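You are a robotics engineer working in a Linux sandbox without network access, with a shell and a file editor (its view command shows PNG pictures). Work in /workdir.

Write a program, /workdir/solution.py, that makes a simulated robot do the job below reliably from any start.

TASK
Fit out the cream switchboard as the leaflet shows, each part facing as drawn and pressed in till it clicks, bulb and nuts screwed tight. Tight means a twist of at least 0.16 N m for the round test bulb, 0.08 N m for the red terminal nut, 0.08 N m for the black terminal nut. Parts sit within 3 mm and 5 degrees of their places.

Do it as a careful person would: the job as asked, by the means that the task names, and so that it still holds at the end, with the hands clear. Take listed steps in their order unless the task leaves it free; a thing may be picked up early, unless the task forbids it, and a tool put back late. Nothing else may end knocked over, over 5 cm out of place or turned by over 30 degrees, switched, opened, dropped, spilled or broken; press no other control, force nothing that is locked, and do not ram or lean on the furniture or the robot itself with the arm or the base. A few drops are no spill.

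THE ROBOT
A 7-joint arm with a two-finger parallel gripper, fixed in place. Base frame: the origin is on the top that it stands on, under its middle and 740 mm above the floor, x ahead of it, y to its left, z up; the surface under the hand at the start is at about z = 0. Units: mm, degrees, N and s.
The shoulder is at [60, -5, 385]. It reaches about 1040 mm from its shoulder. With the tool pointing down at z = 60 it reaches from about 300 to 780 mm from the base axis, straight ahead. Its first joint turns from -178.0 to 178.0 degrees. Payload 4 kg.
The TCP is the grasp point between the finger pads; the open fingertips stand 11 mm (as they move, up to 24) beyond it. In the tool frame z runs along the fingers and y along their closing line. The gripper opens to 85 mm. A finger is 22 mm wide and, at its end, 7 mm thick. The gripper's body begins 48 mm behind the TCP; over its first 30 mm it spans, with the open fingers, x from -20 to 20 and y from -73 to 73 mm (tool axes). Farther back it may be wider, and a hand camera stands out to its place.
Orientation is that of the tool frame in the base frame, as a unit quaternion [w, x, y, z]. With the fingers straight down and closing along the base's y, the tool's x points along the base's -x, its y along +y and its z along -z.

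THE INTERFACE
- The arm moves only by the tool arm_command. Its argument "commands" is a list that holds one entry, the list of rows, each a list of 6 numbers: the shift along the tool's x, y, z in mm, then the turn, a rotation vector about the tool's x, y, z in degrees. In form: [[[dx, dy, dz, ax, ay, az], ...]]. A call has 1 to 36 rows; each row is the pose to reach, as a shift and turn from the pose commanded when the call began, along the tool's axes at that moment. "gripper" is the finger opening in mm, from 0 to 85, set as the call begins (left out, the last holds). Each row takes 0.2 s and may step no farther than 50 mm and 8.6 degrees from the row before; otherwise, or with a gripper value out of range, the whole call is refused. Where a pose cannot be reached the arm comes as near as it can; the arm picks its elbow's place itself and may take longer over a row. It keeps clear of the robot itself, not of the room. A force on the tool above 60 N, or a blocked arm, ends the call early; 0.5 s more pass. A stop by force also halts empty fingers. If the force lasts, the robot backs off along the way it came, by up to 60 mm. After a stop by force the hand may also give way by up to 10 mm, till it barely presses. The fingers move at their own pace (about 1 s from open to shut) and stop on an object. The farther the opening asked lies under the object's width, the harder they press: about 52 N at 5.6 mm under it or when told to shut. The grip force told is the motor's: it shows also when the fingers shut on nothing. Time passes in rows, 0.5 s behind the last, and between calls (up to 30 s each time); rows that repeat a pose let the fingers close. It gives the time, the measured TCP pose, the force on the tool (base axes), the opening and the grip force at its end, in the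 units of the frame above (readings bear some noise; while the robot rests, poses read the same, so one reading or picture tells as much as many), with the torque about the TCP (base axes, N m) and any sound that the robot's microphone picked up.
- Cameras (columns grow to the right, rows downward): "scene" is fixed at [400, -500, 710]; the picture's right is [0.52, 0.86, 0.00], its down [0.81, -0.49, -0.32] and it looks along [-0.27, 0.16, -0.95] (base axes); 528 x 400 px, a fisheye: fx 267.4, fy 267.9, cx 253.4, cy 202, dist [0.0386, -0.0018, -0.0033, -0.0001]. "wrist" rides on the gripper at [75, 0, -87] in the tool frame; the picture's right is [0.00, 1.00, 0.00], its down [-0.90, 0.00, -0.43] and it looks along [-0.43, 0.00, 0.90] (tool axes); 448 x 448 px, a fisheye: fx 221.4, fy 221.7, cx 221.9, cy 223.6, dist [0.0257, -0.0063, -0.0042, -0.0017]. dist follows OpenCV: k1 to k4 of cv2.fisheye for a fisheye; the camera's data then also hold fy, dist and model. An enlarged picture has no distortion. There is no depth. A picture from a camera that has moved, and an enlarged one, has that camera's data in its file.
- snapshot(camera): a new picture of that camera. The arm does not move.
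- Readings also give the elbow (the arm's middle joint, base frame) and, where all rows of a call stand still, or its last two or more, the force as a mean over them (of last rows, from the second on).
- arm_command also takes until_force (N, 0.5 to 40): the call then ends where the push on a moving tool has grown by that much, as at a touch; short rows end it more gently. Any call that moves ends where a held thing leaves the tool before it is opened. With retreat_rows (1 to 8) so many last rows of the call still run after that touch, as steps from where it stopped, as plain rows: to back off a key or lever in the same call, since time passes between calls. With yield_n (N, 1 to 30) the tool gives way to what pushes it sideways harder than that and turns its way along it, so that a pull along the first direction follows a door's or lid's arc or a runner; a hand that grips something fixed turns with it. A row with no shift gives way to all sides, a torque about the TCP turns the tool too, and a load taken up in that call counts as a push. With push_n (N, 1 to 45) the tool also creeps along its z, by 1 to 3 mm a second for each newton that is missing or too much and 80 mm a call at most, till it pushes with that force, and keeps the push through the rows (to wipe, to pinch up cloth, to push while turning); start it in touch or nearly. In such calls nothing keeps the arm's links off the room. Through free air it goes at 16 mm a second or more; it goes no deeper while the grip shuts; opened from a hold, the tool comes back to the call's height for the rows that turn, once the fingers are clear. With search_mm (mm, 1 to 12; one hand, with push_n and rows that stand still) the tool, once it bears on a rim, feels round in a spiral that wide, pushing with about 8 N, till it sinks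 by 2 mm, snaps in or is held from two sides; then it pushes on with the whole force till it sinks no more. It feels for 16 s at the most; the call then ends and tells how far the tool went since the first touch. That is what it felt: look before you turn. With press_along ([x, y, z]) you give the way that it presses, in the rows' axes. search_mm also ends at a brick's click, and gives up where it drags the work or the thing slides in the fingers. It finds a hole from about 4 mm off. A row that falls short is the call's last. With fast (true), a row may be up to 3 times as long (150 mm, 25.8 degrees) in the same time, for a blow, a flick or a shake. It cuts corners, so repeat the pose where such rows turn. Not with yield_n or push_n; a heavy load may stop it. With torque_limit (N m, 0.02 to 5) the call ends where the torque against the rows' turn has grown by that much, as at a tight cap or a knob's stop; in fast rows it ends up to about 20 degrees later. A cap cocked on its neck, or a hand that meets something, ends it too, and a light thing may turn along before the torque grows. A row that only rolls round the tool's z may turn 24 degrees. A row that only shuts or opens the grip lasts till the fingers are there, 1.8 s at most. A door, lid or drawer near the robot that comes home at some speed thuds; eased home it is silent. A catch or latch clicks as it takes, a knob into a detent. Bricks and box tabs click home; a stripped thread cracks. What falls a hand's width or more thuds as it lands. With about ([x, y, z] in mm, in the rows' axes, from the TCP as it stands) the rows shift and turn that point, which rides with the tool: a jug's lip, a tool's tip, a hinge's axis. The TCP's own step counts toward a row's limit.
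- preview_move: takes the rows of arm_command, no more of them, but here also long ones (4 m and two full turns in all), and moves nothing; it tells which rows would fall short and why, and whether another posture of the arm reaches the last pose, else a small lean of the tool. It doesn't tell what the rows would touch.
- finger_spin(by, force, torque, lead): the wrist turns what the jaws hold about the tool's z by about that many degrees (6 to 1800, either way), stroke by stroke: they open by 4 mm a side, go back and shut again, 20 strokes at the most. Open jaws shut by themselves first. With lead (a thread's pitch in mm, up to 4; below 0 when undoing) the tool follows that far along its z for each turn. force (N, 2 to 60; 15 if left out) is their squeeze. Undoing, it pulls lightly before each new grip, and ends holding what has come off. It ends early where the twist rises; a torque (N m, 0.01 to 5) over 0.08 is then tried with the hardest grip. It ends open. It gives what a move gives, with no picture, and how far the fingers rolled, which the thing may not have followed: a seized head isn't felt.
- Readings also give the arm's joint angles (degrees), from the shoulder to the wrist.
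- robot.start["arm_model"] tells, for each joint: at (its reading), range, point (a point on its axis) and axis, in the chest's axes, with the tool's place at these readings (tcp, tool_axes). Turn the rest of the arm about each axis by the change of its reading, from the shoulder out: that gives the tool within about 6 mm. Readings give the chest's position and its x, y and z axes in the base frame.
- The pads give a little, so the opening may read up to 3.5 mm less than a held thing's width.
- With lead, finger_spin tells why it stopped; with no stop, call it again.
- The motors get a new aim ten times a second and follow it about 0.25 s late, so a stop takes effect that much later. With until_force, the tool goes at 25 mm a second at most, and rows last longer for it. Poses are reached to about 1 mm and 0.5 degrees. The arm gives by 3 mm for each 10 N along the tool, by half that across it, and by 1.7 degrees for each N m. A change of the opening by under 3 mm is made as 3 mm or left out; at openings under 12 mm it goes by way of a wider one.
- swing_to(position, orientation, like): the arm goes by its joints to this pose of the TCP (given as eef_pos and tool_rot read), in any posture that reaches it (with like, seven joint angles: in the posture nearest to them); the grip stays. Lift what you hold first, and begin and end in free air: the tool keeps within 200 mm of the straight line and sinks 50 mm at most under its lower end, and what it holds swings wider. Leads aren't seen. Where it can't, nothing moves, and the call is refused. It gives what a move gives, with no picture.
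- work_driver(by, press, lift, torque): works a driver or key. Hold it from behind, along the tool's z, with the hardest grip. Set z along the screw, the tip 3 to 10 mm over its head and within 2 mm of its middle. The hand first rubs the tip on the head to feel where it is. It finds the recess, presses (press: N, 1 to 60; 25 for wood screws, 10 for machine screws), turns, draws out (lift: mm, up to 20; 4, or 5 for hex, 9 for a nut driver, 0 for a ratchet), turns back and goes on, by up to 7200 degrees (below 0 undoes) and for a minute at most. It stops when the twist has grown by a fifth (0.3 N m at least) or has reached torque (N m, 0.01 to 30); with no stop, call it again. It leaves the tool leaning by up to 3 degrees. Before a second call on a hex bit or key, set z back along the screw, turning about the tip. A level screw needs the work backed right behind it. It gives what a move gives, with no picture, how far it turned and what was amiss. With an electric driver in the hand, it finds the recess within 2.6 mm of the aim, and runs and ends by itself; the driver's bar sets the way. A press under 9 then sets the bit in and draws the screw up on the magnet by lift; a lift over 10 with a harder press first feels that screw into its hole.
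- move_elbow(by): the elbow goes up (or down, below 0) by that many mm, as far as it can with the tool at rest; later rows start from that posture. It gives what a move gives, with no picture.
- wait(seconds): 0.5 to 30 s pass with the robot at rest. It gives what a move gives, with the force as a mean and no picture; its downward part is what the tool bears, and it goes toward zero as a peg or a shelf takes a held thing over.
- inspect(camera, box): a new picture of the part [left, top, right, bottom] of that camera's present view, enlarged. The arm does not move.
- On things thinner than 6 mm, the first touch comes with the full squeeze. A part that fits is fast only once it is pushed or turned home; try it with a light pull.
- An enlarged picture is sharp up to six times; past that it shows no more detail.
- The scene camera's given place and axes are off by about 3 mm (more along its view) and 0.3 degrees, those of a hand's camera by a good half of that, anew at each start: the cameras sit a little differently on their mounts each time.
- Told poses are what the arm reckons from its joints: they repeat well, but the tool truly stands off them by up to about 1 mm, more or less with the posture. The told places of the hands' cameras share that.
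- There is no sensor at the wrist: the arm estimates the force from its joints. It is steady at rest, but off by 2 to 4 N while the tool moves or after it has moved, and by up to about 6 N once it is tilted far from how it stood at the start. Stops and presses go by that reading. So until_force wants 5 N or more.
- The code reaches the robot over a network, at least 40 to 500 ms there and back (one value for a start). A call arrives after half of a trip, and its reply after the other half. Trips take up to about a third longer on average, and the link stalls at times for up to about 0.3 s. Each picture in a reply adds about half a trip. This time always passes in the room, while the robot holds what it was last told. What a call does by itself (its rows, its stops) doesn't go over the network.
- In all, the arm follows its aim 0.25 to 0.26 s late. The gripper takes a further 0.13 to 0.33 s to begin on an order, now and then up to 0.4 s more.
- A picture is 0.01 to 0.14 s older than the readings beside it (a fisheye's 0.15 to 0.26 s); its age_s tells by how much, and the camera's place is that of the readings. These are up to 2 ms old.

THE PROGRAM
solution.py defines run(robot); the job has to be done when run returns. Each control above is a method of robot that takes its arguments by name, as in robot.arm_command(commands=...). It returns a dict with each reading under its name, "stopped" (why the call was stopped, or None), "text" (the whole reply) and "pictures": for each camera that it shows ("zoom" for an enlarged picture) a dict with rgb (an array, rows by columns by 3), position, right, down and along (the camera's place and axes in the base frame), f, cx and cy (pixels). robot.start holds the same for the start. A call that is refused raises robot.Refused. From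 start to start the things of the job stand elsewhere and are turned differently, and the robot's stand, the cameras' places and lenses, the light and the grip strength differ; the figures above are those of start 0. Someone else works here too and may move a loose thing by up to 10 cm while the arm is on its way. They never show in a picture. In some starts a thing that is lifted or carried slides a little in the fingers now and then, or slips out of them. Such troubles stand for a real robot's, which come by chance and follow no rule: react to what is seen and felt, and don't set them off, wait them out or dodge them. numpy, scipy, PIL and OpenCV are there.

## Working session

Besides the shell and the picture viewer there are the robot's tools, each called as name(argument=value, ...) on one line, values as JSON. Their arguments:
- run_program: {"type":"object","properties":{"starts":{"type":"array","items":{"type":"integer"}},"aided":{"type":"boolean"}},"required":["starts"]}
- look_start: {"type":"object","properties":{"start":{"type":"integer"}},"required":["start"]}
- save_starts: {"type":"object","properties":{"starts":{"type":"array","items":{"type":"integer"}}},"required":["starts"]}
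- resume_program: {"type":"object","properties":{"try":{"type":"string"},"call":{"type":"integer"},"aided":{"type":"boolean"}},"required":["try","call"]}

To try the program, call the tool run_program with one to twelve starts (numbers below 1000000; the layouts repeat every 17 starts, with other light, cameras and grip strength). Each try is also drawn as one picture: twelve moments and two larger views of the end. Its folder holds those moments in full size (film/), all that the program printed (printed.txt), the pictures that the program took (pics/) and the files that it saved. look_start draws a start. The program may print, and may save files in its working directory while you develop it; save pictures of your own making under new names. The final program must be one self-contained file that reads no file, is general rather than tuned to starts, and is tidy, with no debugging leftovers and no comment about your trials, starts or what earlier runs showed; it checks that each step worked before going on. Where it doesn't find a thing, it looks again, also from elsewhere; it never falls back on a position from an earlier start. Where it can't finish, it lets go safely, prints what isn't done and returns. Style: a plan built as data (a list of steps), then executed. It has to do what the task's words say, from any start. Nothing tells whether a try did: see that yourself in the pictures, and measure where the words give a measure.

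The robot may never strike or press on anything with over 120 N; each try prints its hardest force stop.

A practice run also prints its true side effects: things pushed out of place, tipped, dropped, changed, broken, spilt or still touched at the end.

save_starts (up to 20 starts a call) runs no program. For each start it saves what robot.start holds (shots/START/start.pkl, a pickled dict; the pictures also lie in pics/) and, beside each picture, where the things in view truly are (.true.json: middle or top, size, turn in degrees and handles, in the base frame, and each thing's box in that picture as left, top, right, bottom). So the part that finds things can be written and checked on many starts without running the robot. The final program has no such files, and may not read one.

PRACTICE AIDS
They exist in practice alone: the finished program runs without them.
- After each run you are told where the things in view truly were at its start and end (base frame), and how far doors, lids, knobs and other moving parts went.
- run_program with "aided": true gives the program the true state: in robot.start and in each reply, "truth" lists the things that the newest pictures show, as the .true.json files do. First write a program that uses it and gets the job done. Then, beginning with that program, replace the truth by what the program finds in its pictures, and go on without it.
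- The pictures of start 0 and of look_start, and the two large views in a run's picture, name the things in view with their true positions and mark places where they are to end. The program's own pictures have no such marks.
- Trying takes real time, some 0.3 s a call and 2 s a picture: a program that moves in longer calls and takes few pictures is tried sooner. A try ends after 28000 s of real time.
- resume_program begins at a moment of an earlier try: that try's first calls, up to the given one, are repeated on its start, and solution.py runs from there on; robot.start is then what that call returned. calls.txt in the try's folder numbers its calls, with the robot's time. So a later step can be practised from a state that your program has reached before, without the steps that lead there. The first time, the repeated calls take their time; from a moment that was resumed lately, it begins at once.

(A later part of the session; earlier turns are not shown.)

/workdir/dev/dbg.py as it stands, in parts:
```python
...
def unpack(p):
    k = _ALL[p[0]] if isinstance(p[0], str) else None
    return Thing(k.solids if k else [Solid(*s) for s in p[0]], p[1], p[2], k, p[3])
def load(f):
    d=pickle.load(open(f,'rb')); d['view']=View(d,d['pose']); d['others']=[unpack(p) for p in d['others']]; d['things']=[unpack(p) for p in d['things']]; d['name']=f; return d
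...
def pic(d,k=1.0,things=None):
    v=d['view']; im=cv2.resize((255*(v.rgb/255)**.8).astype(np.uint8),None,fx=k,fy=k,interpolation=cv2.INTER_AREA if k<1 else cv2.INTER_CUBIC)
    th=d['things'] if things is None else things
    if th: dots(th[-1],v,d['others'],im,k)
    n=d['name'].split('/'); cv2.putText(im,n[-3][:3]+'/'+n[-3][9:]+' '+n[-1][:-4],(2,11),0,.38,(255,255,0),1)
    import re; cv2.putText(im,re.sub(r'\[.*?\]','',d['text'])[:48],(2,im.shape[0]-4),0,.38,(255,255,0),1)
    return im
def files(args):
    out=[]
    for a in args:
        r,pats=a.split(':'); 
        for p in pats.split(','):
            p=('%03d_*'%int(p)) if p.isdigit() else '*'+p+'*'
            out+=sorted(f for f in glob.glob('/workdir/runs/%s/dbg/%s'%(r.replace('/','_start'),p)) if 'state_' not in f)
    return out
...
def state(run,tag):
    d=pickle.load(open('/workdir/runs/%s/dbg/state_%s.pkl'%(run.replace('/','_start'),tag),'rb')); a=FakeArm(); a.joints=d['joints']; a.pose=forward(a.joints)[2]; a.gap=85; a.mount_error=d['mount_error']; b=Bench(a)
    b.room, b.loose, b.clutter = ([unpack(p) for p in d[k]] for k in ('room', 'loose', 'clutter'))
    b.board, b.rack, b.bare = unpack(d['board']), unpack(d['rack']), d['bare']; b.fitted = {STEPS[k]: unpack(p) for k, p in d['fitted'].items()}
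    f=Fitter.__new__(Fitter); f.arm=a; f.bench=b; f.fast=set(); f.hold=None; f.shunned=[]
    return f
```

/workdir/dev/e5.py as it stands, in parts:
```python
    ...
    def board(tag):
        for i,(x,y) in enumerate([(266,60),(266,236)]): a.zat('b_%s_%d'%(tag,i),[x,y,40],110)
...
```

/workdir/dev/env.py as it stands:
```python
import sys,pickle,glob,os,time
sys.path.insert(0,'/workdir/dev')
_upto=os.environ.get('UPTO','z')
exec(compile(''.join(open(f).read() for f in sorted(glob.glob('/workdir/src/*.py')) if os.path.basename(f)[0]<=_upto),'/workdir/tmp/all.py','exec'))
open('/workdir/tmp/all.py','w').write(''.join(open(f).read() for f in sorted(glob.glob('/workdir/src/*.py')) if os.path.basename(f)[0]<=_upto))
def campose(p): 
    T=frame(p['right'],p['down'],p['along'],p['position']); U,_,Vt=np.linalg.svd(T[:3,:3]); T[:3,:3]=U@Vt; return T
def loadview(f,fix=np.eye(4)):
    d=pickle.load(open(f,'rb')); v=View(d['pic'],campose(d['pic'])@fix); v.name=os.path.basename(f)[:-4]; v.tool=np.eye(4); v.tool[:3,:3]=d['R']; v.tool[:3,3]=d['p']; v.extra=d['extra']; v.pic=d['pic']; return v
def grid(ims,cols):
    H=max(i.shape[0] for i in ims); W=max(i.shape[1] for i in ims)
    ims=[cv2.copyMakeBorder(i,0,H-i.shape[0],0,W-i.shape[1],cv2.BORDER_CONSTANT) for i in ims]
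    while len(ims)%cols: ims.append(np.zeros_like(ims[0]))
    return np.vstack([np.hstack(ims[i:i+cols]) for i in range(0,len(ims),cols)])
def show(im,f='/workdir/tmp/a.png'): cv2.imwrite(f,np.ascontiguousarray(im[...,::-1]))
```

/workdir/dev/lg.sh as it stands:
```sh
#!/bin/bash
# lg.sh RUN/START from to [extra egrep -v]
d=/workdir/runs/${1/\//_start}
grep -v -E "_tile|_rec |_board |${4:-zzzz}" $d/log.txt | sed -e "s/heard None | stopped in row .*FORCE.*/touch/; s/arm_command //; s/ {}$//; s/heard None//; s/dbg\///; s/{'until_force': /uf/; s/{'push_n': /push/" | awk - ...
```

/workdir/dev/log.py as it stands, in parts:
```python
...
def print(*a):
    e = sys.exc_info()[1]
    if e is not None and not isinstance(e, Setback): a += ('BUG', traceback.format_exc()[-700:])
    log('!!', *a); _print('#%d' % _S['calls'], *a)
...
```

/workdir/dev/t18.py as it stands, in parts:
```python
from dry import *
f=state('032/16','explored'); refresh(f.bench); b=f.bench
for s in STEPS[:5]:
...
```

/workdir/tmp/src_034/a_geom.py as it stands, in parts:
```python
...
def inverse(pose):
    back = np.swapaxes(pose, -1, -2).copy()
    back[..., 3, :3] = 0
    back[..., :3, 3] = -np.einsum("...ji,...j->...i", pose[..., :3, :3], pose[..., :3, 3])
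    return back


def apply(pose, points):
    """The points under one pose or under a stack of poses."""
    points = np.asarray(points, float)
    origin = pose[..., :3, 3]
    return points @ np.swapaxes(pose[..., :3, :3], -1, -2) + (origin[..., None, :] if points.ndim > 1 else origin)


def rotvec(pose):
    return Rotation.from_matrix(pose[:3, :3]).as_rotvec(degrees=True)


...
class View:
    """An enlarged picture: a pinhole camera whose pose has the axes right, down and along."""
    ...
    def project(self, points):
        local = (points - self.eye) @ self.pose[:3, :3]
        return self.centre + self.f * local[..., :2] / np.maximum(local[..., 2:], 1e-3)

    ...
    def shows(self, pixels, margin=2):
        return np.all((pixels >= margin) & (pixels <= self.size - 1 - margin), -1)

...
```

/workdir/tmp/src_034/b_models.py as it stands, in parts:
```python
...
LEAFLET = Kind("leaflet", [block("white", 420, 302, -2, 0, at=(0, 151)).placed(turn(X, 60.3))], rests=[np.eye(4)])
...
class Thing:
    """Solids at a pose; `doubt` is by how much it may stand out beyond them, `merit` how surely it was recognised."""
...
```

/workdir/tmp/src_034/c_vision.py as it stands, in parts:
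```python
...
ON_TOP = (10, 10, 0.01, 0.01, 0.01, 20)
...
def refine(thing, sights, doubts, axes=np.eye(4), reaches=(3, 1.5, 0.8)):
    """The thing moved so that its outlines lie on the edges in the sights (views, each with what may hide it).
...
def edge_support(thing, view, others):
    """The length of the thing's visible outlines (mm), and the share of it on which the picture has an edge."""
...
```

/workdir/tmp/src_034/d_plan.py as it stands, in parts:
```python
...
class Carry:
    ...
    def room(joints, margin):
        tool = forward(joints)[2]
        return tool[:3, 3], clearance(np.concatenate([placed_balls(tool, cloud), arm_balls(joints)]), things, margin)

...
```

```bash
cd /workdir/dev && export OMP_NUM_THREADS=1 OPENBLAS_NUM_THREADS=1 && python3 dbg.py 3 0.8 034/8:106,228,258,261,278,279 && python3 t10.py 034/8 13 442,-225; ls ../runs/034_start8/dbg | sed -n 88,112p | tr '\n' ' '
```

```text
034/8 regulator knob [ 443. -227.    9.] 2.0 [[-0.73, -0.69, -0.0], [0.69, -0.73, -0.0], [0.0, -0.0, 1.0]]
tight 860 796
   -5.1 leaflet 4.5 1.3 24 36 [0.4, -0.4, -0.8] [-0.7, -0.7, -0.0] inf inf
   -6.0 leaflet 4.6 0.4 24 30 [0.4, -0.3, -0.9] [-0.7, -0.7, -0.0] inf inf
   -7.7 leaflet 3.8 0.9 24 24 [0.3, -0.3, -0.9] [0.7, 0.7, 0.0] inf inf
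   -7.7 leaflet 3.8 0.3 24 24 [0.3, -0.3, -0.9] [-0.7, -0.7, -0.0] inf inf
   -8.1 leaflet 4.6 1.0 24 18 [0.2, -0.2, -1.0] [0.7, 0.7, 0.0] inf inf
   -8.1 leaflet 4.6 0.7 24 18 [0.2, -0.2, -1.0] [-0.7, -0.7, -0.0] inf inf
skew 460 410
   -8.4 leaflet 6.6 1.1 25 49 [0.4, -0.6, -0.7] [-0.8, -0.6, 0.1] inf inf
   -10.8 leaflet 6.2 0.5 25 37 [0.3, -0.5, -0.8] [0.7, 0.6, -0.1] inf inf
   -10.8 leaflet 6.2 0.5 25 37 [0.3, -0.5, -0.8] [-0.7, -0.6, 0.1] inf inf
   -10.9 leaflet 6.6 0.8 25 49 [0.3, -0.7, -0.7] [-0.9, -0.3, -0.1] inf inf
   -11.3 leaflet 6.3 0.4 25 26 [0.2, -0.4, -0.9] [0.7, 0.7, -0.2] inf inf
   -11.3 leaflet 6.3 0.4 25 26 [0.2, -0.4, -0.9] [-0.7, -0.7, 0.2] inf inf
088_rec.pkl 089_rec.pkl 090_rec.pkl 091_rec.pkl 092_rec.pkl 093_rec.pkl 094_rec.pkl 095_rec.pkl 096_rec.pkl 097_tile.pkl 098_tile.pkl 099_tile.pkl 100_tile.pkl 101_rec.pkl 102_rec.pkl 103_rec.pkl 104_rec.pkl 105_rec.pkl 106_rec.pkl 107_tile.pkl 108_tile.pkl 109_tile.pkl 110_tile.pkl 111_rec.pkl 112_rec.pkl 
```

View /workdir/tmp/a.png

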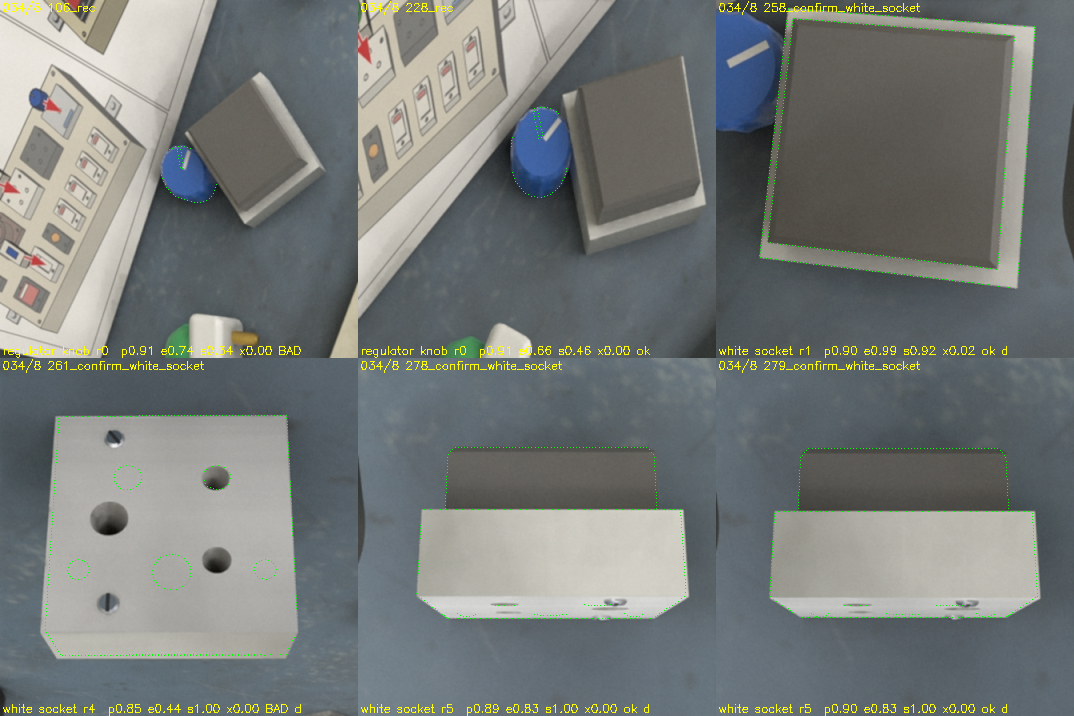

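```bash
cd /workdir/dev && export OMP_NUM_THREADS=1 OPENBLAS_NUM_THREADS=1 && grep -h -E "confirm.*BAD" ../runs/034_*/log.txt | cut -c1-170; grep -H -E "confirm.*BAD" ../runs/034_*/log.txt | cut -c1-32; W=190 ./lg.sh 034/5 0 5000 "goal shift" | awk '/===== 5/,/===== 6/' | head -60
```

```text
   527 #374 dbg/102_confirm_red_terminal red terminal r2 [421.9 619.2  10.2] p0.84 e0.92 s1.00 x0.32 BAD d [0.5 0.2 0.2] [-0.2 -0.4 -0.7]
   557 #398 dbg/115_confirm_red_terminal red terminal r2 [422.6 618.7  10.1] p0.84 e0.93 s1.00 x0.37 BAD d [ 0.2 -0.8  0.1] [-0.3 -0.6  1.4]
  1366 #962 dbg/209_confirm_night_lamp night lamp r2 [234.7 349.1  20. ] p0.04 e0.23 s0.75 x0.49 BAD d [-0.1  7.8 -0. ] [ 0.1  0.  -0.2]
  1523 #1117 dbg/293_confirm_night_lamp night lamp r2 [240.5 369.2  20. ] p0.58 e0.43 s1.00 x0.03 BAD d [-2.6  2.4 -0. ] [ 0.1 -0.  -0.2]
  1545 #1134 dbg/300_confirm_night_lamp night lamp r2 [240.8 368.9  20. ] p0.56 e0.45 s1.00 x0.05 BAD d [ 1.5 -3.7  0. ] [ 0.1 -0.  -3.7]
  1567 #1151 dbg/307_confirm_night_lamp night lamp r2 [240.6 368.9  20. ] p0.56 e0.45 s1.00 x0.05 BAD d [ 1.9 -3.5  0. ] [ 0.  -0.  -2.8]
  1589 #1168 dbg/314_confirm_night_lamp night lamp r2 [240.7 369.   20. ] p0.56 e0.45 s1.00 x0.05 BAD d [ 1.8 -3.7  0. ] [ 0.1 -0.1 -3.1]
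  1610 #1185 dbg/321_confirm_night_lamp night lamp r2 [240.5 369.2  20. ] p0.56 e0.46 s1.00 x0.05 BAD d [ 1.4 -3.2 -0. ] [-0.1  0.2 -3.1]
   968 #559 dbg/261_confirm_white_socket white socket r4 [ -18.3 -542.3   25.1] p0.85 e0.44 s1.00 x0.00 BAD d [ 1.7 -2.3  0.1] [0.  0.3 0.2]
  1954 #1068 dbg/346_confirm_piano_switch piano switch r3 [ 137.7 -174.3   12.1] p0.89 e0.93 s0.41 x0.03 BAD d [ 0.2 -4.1  0.6] [ 0.5 -0.5 -0. ]
   388 #282 dbg/089_confirm_black_terminal black terminal r2 [271.5 155.   10. ] p-0.91 e0.07 s1.00 x0.00 BAD d [-3.8 -4.7 -0. ] [ 0.  -0.   0.3]
../runs/034_start0/log.txt:   52
../runs/034_start0/log.txt:   55
../runs/034_start0/log.txt:  136
../runs/034_start0/log.txt:  152
../runs/034_start0/log.txt:  154
../runs/034_start0/log.txt:  156
../runs/034_start0/log.txt:  158
../runs/034_start0/log.txt:  161
../runs/034_start8/log.txt:   96
../runs/034_start8/log.txt:  195
../runs/034_start9/log.txt:   38
 540 #381 ===== 5 red terminal
 540 #381 plan red terminal 48 w20 hold 2.5 pick 1.5 (30) put 2.0 (60) at [ 0. 460. 14.] 1.8s
 552 #384 travel to [128. 439. 90.] [ 69. 59. -1. 82. -19. 65. -24.]
 554 #387 105_confirm_red_terminal red terminal r2 [115.1 430.7 10. ] p0.84 e0.85 s1.00 x0.00 ok d [-1.7 -1.1 -0. ] [-0. 0.5 -1.2]
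 576 #399 travel to [ 18. 450. 90.] [ 56. 66. -4. 117. 91. -57. 3.]
 578 #402 106_hand_red_terminal e0.85 d(tool) [-0.2 0.4 -0.2] [ 0. -0. -0.1] gap 20.0
 583 #406 107_hand_red_terminal e0.86 d(tool) [-0.1 0.2 -0.1] [-0. -0.1 0. ] gap 20.0
 584 #407 target [ 17.2 449.4 31.6] at [ 17. 449.6 36.9] rot [ 0.4 -0.1 -0.2]
 588 #410 plan red terminal 4 w20 hold 1.9 pick 0.9 (0) put 1.5 (0) at [337. 285. 45.] 0.5s
 609 #416 !! red terminal: there is no free way for the arm
 611 #417 plan red terminal 4 w20 hold 1.9 pick 0.9 (0) put 1.5 (0) at [337. 285. 45.] 0.7s
 632 #423 !! red terminal: there is no free way for the arm
 633 #424 plan red terminal 4 w20 hold 1.9 pick 0.9 (0) put 1.5 (0) at [337. 285. 45.] 0.6s
 654 #430 !! red terminal: there is no free way for the arm
 656 #431 plan red terminal 4 w20 hold 1.9 pick 0.9 (0) put 1.5 (0) at [337. 285. 45.] 0.5s
 697 #461 !! red terminal: there is no free way for the arm
 698 #462 plan red terminal 4 w20 hold 3.9 pick 0.5 (18) put 1.7 (18) at [337. 285. 45.] 1.5s
 702 #464 REFUSED swing_to [ 47. 45. 23. 3. 73. -115. -126.] [ 58. -8. 17. 143. 58. -72. -99.] it found no way there; nothing moved
 702 #464 REFUSED swing_to [ 47. 45. 23. 3. 73. -115. -126.] [ 53. 18. 20. 73. 66. -93. -113.] it found no way there; nothing moved
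 705 #465 REFUSED swing_to [ 49. 31. 20. 39. 71. -104. -119.] [ 53. 18. 20. 73. 66. -93. -113.] it found no way there; nothing moved
 725 #474 travel to [ 4. 466. 103.] [ 90. 54. -1. 84. -10. 58. -24.]
 727 #477 108_confirm_red_terminal red terminal r0 [ -0.4 460.2 18.1] p0.81 e0.84 s1.00 x0.00 ok d [-0.4 0.2 0.1] [-0. 0.2 -0.1]
 739 #483 travel to [337. 292. 135.] [ 54. 44. -1. 100. 14. 51. 25.]
 741 #486 109_hand_red_terminal e0.91 d(tool) [-0.6 0.9 -0.3] [ 0.1 -0.4 0. ] gap 20.0
 746 #491 111_hand_red_terminal e0.90 d(tool) [0.1 0.1 0.1] [ 0.2 0.1 -0.1] gap 20.0
 747 #492 target [336. 292.3 74.5] at [335.5 292. 91.7] rot [0.1 0.3 0. ]
 747 #493 uf8.0} [336.2, 292.7, 76.3] F [-0.9, 1.7, 1.3] gap 20.0 touch
 749 #494 uf8.0} [336.5, 292.9, 76.3] F [-0.5, 1.3, 1.1] gap 20.0 touch
 750 #495 push20} [336.7, 293.3, 76.1] F [-3.4, -1.6, 21.4] gap 20.0 | 
 753 #496 push34} [336.5, 293.0, 74.4] F [-4.9, -3.0, 32.7] gap 20.0 heard snap | 
 760 #501 113_seat_red_terminal e0.92 h 0.3
 760 #501 ===== 6 piano switch
```

```bash
cd /workdir/dev && W=190 ./lg.sh 034/14 0 5000 "goal shift|travel" | awk '/===== 4/,/===== 5/' | head -24;  W=170 ./lg.sh 034/0 0 5000 "goal shift|travel|uf|survey" | awk '/===== 15/,/===== 16/' | head -60
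```

```text
 398 #277 ===== 4 black terminal
 398 #277 plan black terminal 48 w20 hold 2.5 pick 1.6 (30) put 2.1 (60) at [ 50. 500. 14.] 1.3s
 410 #284 092_confirm_black_terminal black terminal r2 [164.6 473.3 10. ] p0.28 e0.85 s1.00 x0.00 ok d [ 0.1 -0. -0. ] [-0.7 0.2 0.2]
 418 #288 !! black terminal: the fingers did not shut on it as they should
 419 #289 survey [165. 473. 10.]
 427 #304 plan black terminal 48 w20 hold 2.5 pick 1.5 (30) put 2.0 (60) at [ 10. 510. 14.] 2.2s
 451 #311 103_confirm_black_terminal black terminal r2 [117.3 439.1 9.9] p0.17 e0.81 s1.00 x0.01 ok d [-0.7 0.3 -0.1] [-0.2 0.1 0.4]
 474 #325 104_hand_black_terminal e0.93 d(tool) [-0. 0.1 -0. ] [ 0. -0. 0.] gap 20.1
 480 #329 105_hand_black_terminal e0.89 d(tool) [-0.2 -0.1 -0.2] [ 0. -0. -0.] gap 20.1
 481 #330 target [ 27.3 500. 30.9] at [ 27. 499.5 35.5] rot [-0.3 0.1 0.1]
 483 #332 uf5} [27.6, 500.6, 30.4] F [-2.1, -4.4, 0.7] gap 20.1 touch
 487 #334 plan black terminal 4 w20 hold 1.9 pick 0.5 (0) put 1.7 (0) at [286. 235. 45.] 0.4s
 509 #345 106_confirm_black_terminal black terminal r0 [ 10.1 510.1 17.9] p0.42 e0.91 s1.00 x0.00 ok d [ 0.1 0.1 -0.1] [-0.4 0.3 0.5]
 525 #355 107_hand_black_terminal e0.88 d(tool) [-0.5 0.1 -0.3] [ 0.2 0. -0.1] gap 20.1
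 530 #360 109_hand_black_terminal e0.84 d(tool) [-0.1 -0.2 -0.1] [-0. 0.1 0.1] gap 20.1
 531 #361 target [285.7 235. 72.5] at [286.1 234.4 89.2] rot [ 0.1 0. -0.4]
 531 #362 uf8.0} [285.6, 235.4, 74.2] F [-0.3, 0.8, 1.8] gap 20.1 touch
 533 #363 uf8.0} [285.8, 235.5, 74.2] F [-0.6, 1.1, 2.0] gap 20.1 touch
 534 #364 push20} [286.1, 235.1, 72.8] F [-1.5, -0.8, 19.9] gap 20.1 heard snap | 
 542 #369 111_seat_black_terminal e0.95 h 0.5
 542 #369 ===== 5 red terminal
 1356 #956 ===== 15 night lamp
 1356 #956 plan night lamp 48 none 0.1s
 1356 #956 plan night lamp 72 none 0.1s
 1356 #956 plan night lamp 38 w44 hold 1.4 pick 0.9 (18) put 0.5 (18) at [145. 439. 20.] 0.5s
 1366 #962 209_confirm_night_lamp night lamp r2 [234.7 349.1 20. ] p0.04 e0.23 s0.75 x0.49 BAD d [-0.1 7.8 -0. ] [ 0.1 0. -0.2]
 1366 #962 !! night lamp: it is not where it was seen
 1507 #1111 plan night lamp 48 w44 hold 1.1 pick 2.1 (24) put 3.4 (66) at [160. 510. 14.] 0.2s
 1523 #1117 293_confirm_night_lamp night lamp r2 [240.5 369.2 20. ] p0.58 e0.43 s1.00 x0.03 BAD d [-2.6 2.4 -0. ] [ 0.1 -0. -0.2]
 1523 #1117 !! night lamp: it is not where it was seen
 1532 #1128 plan night lamp 48 w44 hold 1.4 pick 3.8 (24) put 2.9 (66) at [160. 510. 14.] 0.4s
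 1545 #1134 300_confirm_night_lamp night lamp r2 [240.8 368.9 20. ] p0.56 e0.45 s1.00 x0.05 BAD d [ 1.5 -3.7 0. ] [ 0.1 -0. -3.7]
 1545 #1134 !! night lamp: it is not where it was seen
 1554 #1145 plan night lamp 48 w44 hold 1.4 pick 5.8 (24) put 2.9 (66) at [160. 510. 14.] 0.4s
 1567 #1151 307_confirm_night_lamp night lamp r2 [240.6 368.9 20. ] p0.56 e0.45 s1.00 x0.05 BAD d [ 1.9 -3.5 0. ] [ 0. -0. -2.8]
 1567 #1151 !! night lamp: it is not where it was seen
 1577 #1162 plan night lamp 48 w44 hold 1.4 pick 7.8 (24) put 2.9 (66) at [160. 510. 14.] 0.4s
 1589 #1168 314_confirm_night_lamp night lamp r2 [240.7 369. 20. ] p0.56 e0.45 s1.00 x0.05 BAD d [ 1.8 -3.7 0. ] [ 0.1 -0.1 -3.1]
 1589 #1168 !! night lamp: it is not where it was seen
 1598 #1179 plan night lamp 48 w44 hold 1.4 pick 9.8 (24) put 2.9 (66) at [160. 510. 14.] 0.3s
 1610 #1185 321_confirm_night_lamp night lamp r2 [240.5 369.2 20. ] p0.56 e0.46 s1.00 x0.05 BAD d [ 1.4 -3.2 -0. ] [-0.1 0.2 -3.1]
 1610 #1185 !! night lamp: it is not where it was seen
 1620 #1196 plan night lamp 48 none 0.2s
 1620 #1196 plan night lamp 72 none 0.3s
 1620 #1196 plan night lamp 37 w44 hold 1.2 pick 0.7 (0) put 0.4 (0) at [111. 455. 20.] 0.4s
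 1633 #1202 328_confirm_night_lamp night lamp r2 [242.2 367.8 20. ] p0.67 e0.58 s0.97 x0.13 ok d [ 3.2 -5.2 0. ] [ 0.3 0.1 -0.7]
 1646 #1210 329_hand_night_lamp e0.96 d(tool) [ 6.2 -0.5 -1.9] [-0.2 26.2 -0.1] gap 44.1
 1652 #1214 330_hand_night_lamp e0.95 d(tool) [-0.6 0. 0. ] [0.2 0.3 0.2] gap 44.1
 1653 #1215 target [120.8 450.1 27.5] at [120.6 449.7 32.7] rot [ 0.1 -0.1 0.2]
 1653 #1216 uf5} [120.7, 449.9, 28.6] F [-2.0, -0.9, 0.1] gap 44.1 touch
 1654 #1217 uf5} [120.6, 449.9, 28.6] F [-1.7, -1.0, 0.1] gap 44.1 touch
 1658 #1219 plan night lamp 48 w44 hold 1.2 pick 1.6 (48) put 1.2 (42) at [160. 520. 14.] 0.4s
 1668 #1226 331_confirm_night_lamp night lamp r2 [119.3 450. 20.7] p0.73 e0.92 s1.00 x0.00 ok d [-0.7 -0. 0.7] [-0.6 -0.9 -0.3]
 1687 #1238 332_hand_night_lamp e0.92 d(tool) [ 0.8 0. -0.7] [ 0.1 -2.5 0.2] gap 44.1
 1692 #1242 333_hand_night_lamp e0.93 d(tool) [-0.1 0.1 -0. ] [ 0. -0. -0.] gap 44.1
 1694 #1243 target [155.6 512.8 32.1] at [155.8 513.1 36.6] rot [ 0.1 -0. 0.1]
 1694 #1244 uf5} [155.6, 512.9, 33.4] F [-0.1, 0.1, 0.6] gap 44.1 touch
 1695 #1245 uf5} [155.6, 513.2, 33.4] F [0.1, 0.0, 0.5] gap 44.1 touch
 1699 #1247 plan night lamp 1 w44 hold 1.8 pick 0.5 (6) put 0.9 (6) at [310. 155. 61.] 0.4s
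 1712 #1257 334_confirm_night_lamp night lamp r0 [159.9 520.6 25.4] p0.76 e0.94 s1.00 x0.00 ok d [-0.1 0.6 0.5] [-0.8 0.3 -0.1]
 1731 #1270 335_hand_night_lamp e0.90 d(tool) [ 0.1 -0.2 0.1] [-0. -0.1 -0.1] gap 44.1
 1736 #1275 337_hand_night_lamp e0.90 d(tool) [-0.3 0.1 -0.1] [-0. 0.2 -0.1] gap 44.1
 1737 #1276 target [309.9 158.3 89.8] at [309.6 158.2 106.3] rot [-0.1 0. 0.1]
 1737 #1277 uf8.0} [310.3, 157.9, 91.6] F [0.2, 1.7, 1.5] gap 44.1 touch
 1739 #1278 uf8.0} [310.3, 157.9, 91.6] F [-0.2, 1.7, 1.5] gap 44.1 touch
 1740 #1279 push20} [310.3, 158.3, 91.2] F [-2.0, 0.6, 19.6] gap 44.1 | 
 1742 #1280 push34} [309.9, 158.3, 90.1] F [-2.8, -1.0, 33.0] gap 44.1 heard snap | 
 1750 #1285 339_seat_night_lamp e0.94 h 0.7
 1750 #1285 ===== 16 black nut
```

```bash
cd /workdir/dev && export OMP_NUM_THREADS=1 OPENBLAS_NUM_THREADS=1 && grep "rec night" ../runs/034_start0/log.txt | cut -c1-120 | head -5; python3 dbg.py 4 0.62 034/0:102,209,293,328,329 034/8:346 034/9:089 034/14:092; W=150 ./lg.sh 034/14 408 420; sed -n '/^ *41[0-8] /p' ../runs/034_start14/calls.txt | head; grep -E "^ *28[4-9]" ../runs/034_start14/calls.txt | cut -c1-250
```

```text
   155 #119 dbg/044_rec night lamp r2 [234.8 341.3  20. ] p0.78 e0.79 s0.98 x0.00 ok
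  1452 #1054 dbg/262_rec night lamp r2 [240.6 370.6  20. ] p0.63 e0.40 s1.00 x0.10 BAD
  1507 #1111 dbg/292_rec night lamp r2 [243.1 366.8  20. ] p0.60 e0.60 s1.00 x0.28 ok
  1532 #1128 dbg/299_rec night lamp r2 [239.2 372.5  20. ] p0.56 e0.55 s1.00 x0.00 ok
  1554 #1145 dbg/306_rec night lamp r2 [238.7 372.4  20. ] p0.56 e0.57 s1.00 x0.01 ok
 408 #281 travel to [166. 486. 90.] [79. 69. -1. 56. 3. 85. 3.]
 410 #284 092_confirm_black_terminal black terminal r2 [164.6 473.3 10. ] p0.28 e0.85 s1.00 x0.00 ok d [ 0.1 -0. -0. ] [-0.7 0.2 0.2]
 418 #288 !! black terminal: the fingers did not shut on it as they should
 419 #289 survey [165. 473. 10.]
410 624.6 s swing_to
411 626.8 s swing_to
412 628.6 s swing_to
413 630.5 s swing_to
414 632.4 s swing_to
415 633.4 s arm_command
416 634.5 s wait
417 634.7 s inspect
418 635.9 s arm_command
284 410.2 s inspect
285 411.7 s arm_command
286 414.9 s arm_command
287 416.2 s arm_command
288 417.6 s arm_command
289 419.4 s arm_command
```

View /workdir/tmp/a.png

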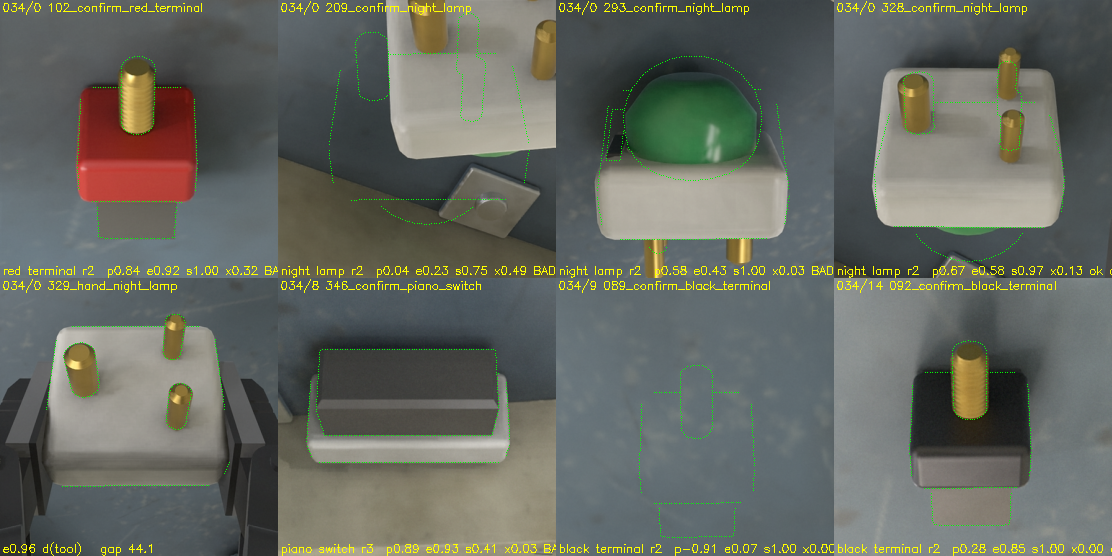

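```bash
cd /workdir/runs && for d in 023_* 030_* 034_*; do [ -f $d/log.txt ] || continue; grep -B3 -E "!!.*(slipped|left the tool|does not sit)" $d/log.txt | grep -E "!!|left the tool|travel to|confirm" | sed -e 's/dbg\///; s/the held thing left the tool; the commanded pose is now the measured one/LEFT/; s/heard None//' | tr -s ' ' | cut -c1-125 | sed "s/^/$d /" ; done | tail -70
```

```text
030_start4  2875 #1584 travel to [275. -8. 92.] [-24. 44. -1. 135. -36. 25. -2.]
030_start4  2877 #1587 536_confirm_red_nut red nut r0 [269.8 -0.8 9.8] p0.90 e0.91 s0.78 x0.01 ok d [-0.5 -0.5 0. ] [ 0.4 -0.2 -1.1]
030_start4  2885 #1592 swing_to {} [414.9, -46.3, 147.3] F [-0.1, -1.6, -0.8] gap 10.4 | LEFT {}
030_start4  2887 #1592 !! red nut: a swing was stopped (LEFT)
030_start8  471 #252 travel to [501. 61. 99.] [ 5. 46. 0. 102. -8. 36. -39.]
030_start8  474 #255 096_confirm_bulb_holder bulb holder r0 [500.2 62.6 21.3] p0.58 e0.80 s1.00 x0.00 ok d [ 1. 0. -0.5] [ 0.4 -0.4 -0.2
030_start8  482 #259 arm_command {} [502.1, 61.7, 97.8] F [1.6, 0.4, -0.6] gap 41.9 | stopped in row 6: LEFT {}
030_start8  484 #259 !! bulb holder: it has slipped in the fingers
030_start8  1880 #967 travel to [440. 134. 89.] [ -3. 48. 0. 120. -67. 33. -23.]
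030_start8  1883 #970 238_confirm_fuse_carrier fuse carrier r2 [441.9 150.1 10.5] p0.70 e0.98 s1.00 x0.01 ok d [1.9 0.1 0.5] [0.9 0. 0.5
030_start8  1891 #974 arm_command {} [442.7, 133.2, 87.4] F [1.3, 2.3, -0.1] gap 38.1 | stopped in row 6: LEFT {}
030_start8  1893 #974 !! fuse carrier: it has slipped in the fingers
030_start9  517 #347 travel to [ 42. -375. 88.] [-101. 56. 1. 92. -13. 61. -12.]
030_start9  519 #350 098_confirm_piano_switch piano switch r2 [ 49.6 -363.7 11.7] p0.84 e0.90 s1.00 x0.02 ok d [0.3 0.4 0.2] [0.5 0.2 0.
030_start9  534 #357 swing_to {} [-74.8, -600.5, 107.1] F [1.3, 0.7, -1.0] gap 46.0 heard thud | LEFT {}
030_start9  537 #357 !! piano switch: a swing was stopped (LEFT)
030_start9  2149 #1701 travel to [ 67. -164. 97.] [-106. 45. -1. 135. -17. 28. 64.]
030_start9  2151 #1704 809_confirm_piano_switch piano switch r0 [ 68.7 -149.7 15.9] p0.86 e0.89 s0.55 x0.00 ok d [ 0. -0.5 0.1] [-0.1 -0
030_start9  2160 #1709 swing_to {} [154.6, -313.6, 88.4] F [-1.5, -0.1, 1.9] gap 18.0 | LEFT {'stops so far': 1}
030_start9  2162 #1709 !! piano switch: a swing was stopped (LEFT)
034_start11  781 #540 travel to [ -24. -308. 88.] [-89. 51. 2. 108. 20. 48. 17.]
034_start11  783 #543 131_confirm_piano_switch piano switch r2 [ -31.2 -295.1 11.7] p0.81 e0.91 s1.00 x0.01 ok d [-0.6 1. 0.2] [0.1 0.4 0
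034_start11  794 #549 swing_to {} [-81.1, -345.0, 84.9] F [2.0, -1.6, -1.0] gap 46.4 | LEFT {}
034_start11  796 #549 !! piano switch: a swing was stopped (LEFT)
034_start13  705 #392 travel to [ 28. 370. 91.] [ 47. 67. -3. 127. 93. -56. 16.]
034_start13  710 #397 arm_command {'until_force': 8.0} [27.4, 370.3, 56.6] F [-1.0, 0.4, 0.1] gap 10.1 | stopped in row 7: LEFT {}
034_start13  715 #399 !! red terminal: it has slipped in the fingers
034_start13  1029 #576 travel to [ 282. -244. 88.] [-32. 51. -1. 108. 25. 48. 17.]
034_start13  1031 #579 135_confirm_piano_switch piano switch r2 [ 268.6 -245.7 11.6] p0.73 e0.88 s1.00 x0.01 ok d [-0.4 0.1 0.1] [-0.2 0.
034_start13  1040 #584 arm_command {} [281.9, -244.6, 89.1] F [-0.1, 0.7, -0.8] gap 46.4 | stopped in row 7: LEFT {}
034_start13  1042 #584 !! piano switch: it has slipped in the fingers
034_start16  472 #276 travel to [304. 430. 90.] [63. 68. -1. 57. 6. 84. 8.]
034_start16  475 #279 087_confirm_black_terminal black terminal r2 [301.1 416.6 10. ] p0.17 e0.87 s1.00 x0.00 ok d [ 0.6 -0.8 -0. ] [-1.2
034_start16  500 #291 swing_to {} [-2.0, 430.1, 90.8] F [0.8, 2.5, -0.5] gap 11.5 | LEFT {}
034_start16  502 #291 !! black terminal: a swing was stopped (LEFT)
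034_start16  827 #463 travel to [ 366. -290. 89.] [-29. 47. 1. 136. 142. 32. -5.]
034_start16  829 #466 116_confirm_piano_switch piano switch r2 [ 370.2 -305.6 11.9] p0.79 e0.93 s1.00 x0.01 ok d [ 0.5 -2.9 0.4] [-0.5 -0
034_start16  839 #471 arm_command {} [364.4, -292.3, 80.3] F [-0.4, -0.5, 0.0] gap 44.3 | stopped in row 6: LEFT {}
034_start16  840 #471 !! piano switch: it has slipped in the fingers
034_start23  1371 #921 travel to [-18. 414. 102.] [ 95. 47. -1. 102. -9. 42. -28.]
034_start23  1373 #924 182_confirm_fuse_carrier fuse carrier r0 [-20.6 409.7 13.9] p0.75 e0.99 s1.00 x0.00 ok d [-0.6 -0.3 0.3] [-0.3 0.3
034_start23  1380 #928 arm_command {} [-18.0, 414.3, 96.1] F [-2.5, -1.2, -1.7] gap 12.0 | stopped in row 5: LEFT {}
034_start23  1381 #928 !! fuse carrier: it has slipped in the fingers
034_start23  1654 #1101 travel to [428. 65. 91.] [ 11. 41. 2. 121. -3. 18. -114.]
034_start23  1656 #1104 209_confirm_black_nut black nut r0 [428.5 65. 9.8] p0.45 e0.82 s1.00 x0.01 ok d [-0.1 -0. -0. ] [ 0.1 -0.3 -1.4]
034_start23  1662 #1108 arm_command {} [428.9, 65.0, 80.8] F [-1.3, 0.0, -1.1] gap 10.0 | stopped in row 5: LEFT {}
034_start23  1663 #1108 !! black nut: it has slipped in the fingers
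034_start4  1077 #688 travel to [ 430. -116. 88.] [ 6. 48. 0. 121. 66. 32. 21.]
034_start4  1079 #691 148_confirm_piano_switch piano switch r2 [ 431.1 -129.8 11.7] p0.78 e0.85 s1.00 x0.00 ok d [1.1 0.2 0.2] [-0.3 -0.
034_start4  1092 #699 swing_to {} [376.4, -171.7, 88.8] F [-0.4, -0.9, -1.2] gap 45.5 | LEFT {}
034_start4  1094 #699 !! piano switch: a swing was stopped (LEFT)
034_start4  1383 #886 travel to [258. 683. 98.] [ 74. 76. 2. 29. -2. 75. -72.]
034_start4  1386 #889 183_confirm_main_switch main switch r0 [256.8 682.1 15.5] p0.59 e0.80 s1.00 x0.00 ok d [-1. -0.5 -0.1] [-0.7 -1.2 
034_start4  1392 #893 arm_command {} [256.1, 682.1, 98.3] F [0.3, -1.8, -1.1] gap 45.5 | stopped in row 7: LEFT {}
034_start4  1394 #893 !! main switch: it has slipped in the fingers
034_start8  397 #226 travel to [ 220. -381. 102.] [-67. 42. 0. 113. -1. 25. 33.]
034_start8  400 #229 081_confirm_white_socket white socket r0 [ 218.8 -382.3 15.9] p0.87 e0.97 s1.00 x0.00 ok d [-1.4 -1.6 0.6] [ 0. 0. 
034_start8  415 #236 swing_to {} [324.8, -201.1, 135.2] F [0.8, -0.6, -0.4] gap 42.9 | LEFT {}
034_start8  419 #236 !! white socket: a swing was stopped (LEFT)
```

```bash
cd /workdir/dev && export OMP_NUM_THREADS=1 OPENBLAS_NUM_THREADS=1 && cat dbg.py; cat > t19.py <<'E'
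from dbg import *
import glob
np.set_printoptions(suppress=True)
for run in ['034/8','034/9','034/0','034/4','034/12','034/23']:
    f=state(run,'explored'); b=f.bench; L=Thing(LEAFLET.solids,b.room[3].pose,0,LEAFLET)
    d='/workdir/runs/'+run.replace('/','_start')
    sights=[]
    for p in sorted(glob.glob(d+'/dbg/*_tile.pkl'))[:24]+sorted(glob.glob(d+'/dbg/*_board.pkl')):
        r=pickle.load(open(p,'rb')); v=View(r,r['pose']); o=[unpack(t) for t in r['others']]; o=[t for t in o if t.solids[0].paint!='stand']
        if 'board' in p: continue
        if edge_support(L,v,o)[0]>80: sights.append((v,o))
    L2=refine(L,sights,ON_TOP,reaches=(8,5,3,2,1.5))
    L3=refine(L,sights,(10,10,3,2,0.01,20),axes=L.pose,reaches=(8,5,3,2,1.5))
    rel=lambda T: (inverse(b.board.pose)@T)
    print(run,len(sights),*[(rel(t.pose)[:3,3].round(1),rotvec(rel(t.pose)).round(1),np.mean([edge_support(t,*s)[1] for s in sights]).round(2)) for t in (L,L2,L3)],sep='\n   ')
E
python3 t19.py
```

```text
from env import *
_ALL = {k.name: k for k in KINDS + [BOARD, RACK, LEAFLET]}
def unpack(p):
    k = _ALL[p[0]] if isinstance(p[0], str) else None
    return Thing(k.solids if k else [Solid(*s) for s in p[0]], p[1], p[2], k, p[3])
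def load(f):
    d=pickle.load(open(f,'rb')); d['view']=View(d,d['pose']); d['others']=[unpack(p) for p in d['others']]; d['things']=[unpack(p) for p in d['things']]; d['name']=f; return d
def dots(th,v,others=(),im=None,k=1,col=(0,255,0),sp=4):
    if im is None: im=cv2.resize(v.rgb.astype(np.uint8),None,fx=k,fy=k,interpolation=cv2.INTER_CUBIC)
    for p in outline(th,v,others,sp)[1]:
        q=np.round((p+.5)*k-.5).astype(int); cv2.circle(im,(int(q[0]),int(q[1])),0 if k<=.8 else 1,col,-1)
    return im
def pic(d,k=1.0,things=None):
    v=d['view']; im=cv2.resize((255*(v.rgb/255)**.8).astype(np.uint8),None,fx=k,fy=k,interpolation=cv2.INTER_AREA if k<1 else cv2.INTER_CUBIC)
    th=d['things'] if things is None else things
    if th: dots(th[-1],v,d['others'],im,k)
    n=d['name'].split('/'); cv2.putText(im,n[-3][:3]+'/'+n[-3][9:]+' '+n[-1][:-4],(2,11),0,.38,(255,255,0),1)
    import re; cv2.putText(im,re.sub(r'\[.*?\]','',d['text'])[:48],(2,im.shape[0]-4),0,.38,(255,255,0),1)
    return im
def files(args):
    out=[]
    for a in args:
        r,pats=a.split(':'); 
        for p in pats.split(','):
            p=('%03d_*'%int(p)) if p.isdigit() else '*'+p+'*'
            out+=sorted(f for f in glob.glob('/workdir/runs/%s/dbg/%s'%(r.replace('/','_start'),p)) if 'state_' not in f)
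    return out
if __name__=='__main__':
    cols,k=int(sys.argv[1]),float(sys.argv[2])
    show(grid([pic(load(f),k) for f in files(sys.argv[3:])],cols))
class FakeArm: pass
def state(run,tag):
    d=pickle.load(open('/workdir/runs/%s/dbg/state_%s.pkl'%(run.replace('/','_start'),tag),'rb')); a=FakeArm(); a.joints=d['joints']; a.pose=forward(a.joints)[2]; a.gap=85; a.mount_error=d['mount_error']; b=Bench(a)
    b.room, b.loose, b.clutter = ([unpack(p) for p in d[k]] for k in ('room', 'loose', 'clutter'))
    b.board, b.rack, b.bare = unpack(d['board']), unpack(d['rack']), d['bare']; b.fitted = {STEPS[k]: unpack(p) for k, p in d['fitted'].items()}
    f=Fitter.__new__(Fitter); f.arm=a; f.bench=b; f.fast=set(); f.hold=None; f.shunned=[]
    return f
034/8
   7
   (array([ 93.7, 214.4,   0.2]), array([-0. , -0. , -1.1]), np.float64(0.33))
   (array([ 87.5, 215.8,   0.2]), array([-0. , -0. , -1.9]), np.float64(0.78))
   (array([ 87.5, 215.6,   3. ]), array([-0.7,  0. , -1.9]), np.float64(0.83))
034/9
   6
   (array([ 12.5, 250.9,   0. ]), array([-0. ,  0. , -0.6]), np.float64(0.43))
   (array([ 11.6, 246.5,   0. ]), array([-0. , -0. , -0.6]), np.float64(0.75))
   (array([  9.6, 245.7,   5.8]), array([-0.1,  0. , -0.6]), np.float64(0.97))
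034/0
   7
   (array([-34. , 234.2,  -0.1]), array([-0. , -0. ,  5.5]), np.float64(0.25))
   (array([-35.5, 238.4,  -0.1]), array([-0. , -0. ,  4.7]), np.float64(0.73))
   (array([-36.7, 237.7,   5.1]), array([-0.1, -0. ,  4.8]), np.float64(0.84))
034/4
   8
   (array([-43.4, 203.8,  -0. ]), array([-0. ,  0. , -1.7]), np.float64(0.34))
   (array([-47.6, 205.3,  -0. ]), array([-0. ,  0. , -2.8]), np.float64(0.64))
   (array([-47.7, 205.3,   2.7]), array([ 0.1, -0. , -2.8]), np.float64(0.88))
034/12
   8
   (array([-20.3, 227.4,   0.2]), array([ 0. , -0. ,  0.2]), np.float64(0.46))
   (array([-19.9, 223.2,   0.2]), array([ 0. , -0. ,  0.4]), np.float64(0.84))
   (array([-21.7, 222.7,   4.9]), array([ 0. , -0. ,  0.4]), np.float64(0.89))
034/23
   7
   (array([ 14.7, 245.5,  -0. ]), array([ 0. , -0. ,  0.9]), np.float64(0.41))
   (array([ 16.3, 246.9,  -0. ]), array([0. , 0. , 1.3]), np.float64(0.77))
   (array([ 17.5, 246.5,   3.8]), array([0.1, 0. , 1.3]), np.float64(0.89))
```

```bash
cd /workdir/dev && export OMP_NUM_THREADS=1 OPENBLAS_NUM_THREADS=1 && cat > t19.py <<'E'
from dbg import *
import glob
np.set_printoptions(suppress=True)
ims=[]
for run in ['034/8','034/9']:
    f=state(run,'explored'); b=f.bench; L=Thing(LEAFLET.solids,b.room[3].pose,0,LEAFLET)
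    d='/workdir/runs/'+run.replace('/','_start')
    sights=[];ds=[]
    for p in sorted(glob.glob(d+'/dbg/*_tile.pkl'))[:24]:
        r=load(p); v=r['view']; o=[t for t in r['others'] if t.solids[0].paint!='stand']; r['others']=o
        if edge_support(L,v,o)[0]>80: sights.append((v,o)); ds.append(r)
    L3=refine(L,sights,(10,10,3,2,0.01,20),axes=L.pose,reaches=(8,5,3,2,1.5))
    for r in ds:
        c=apply(L3.pose,[[-210,0,0],[210,0,0]])
        for q in r['view'].project(c):
            if r['view'].shows(q,30) and len(ims)<6:
                im=pic(r,3.0,[L3]); x,y=(q*3).astype(int); im=np.pad(im,((200,200),(200,200),(0,0))); ims.append(im[y:y+400,x:x+400])
show(grid(ims,3))
E
python3 t19.py
```

```text
(no output)
```

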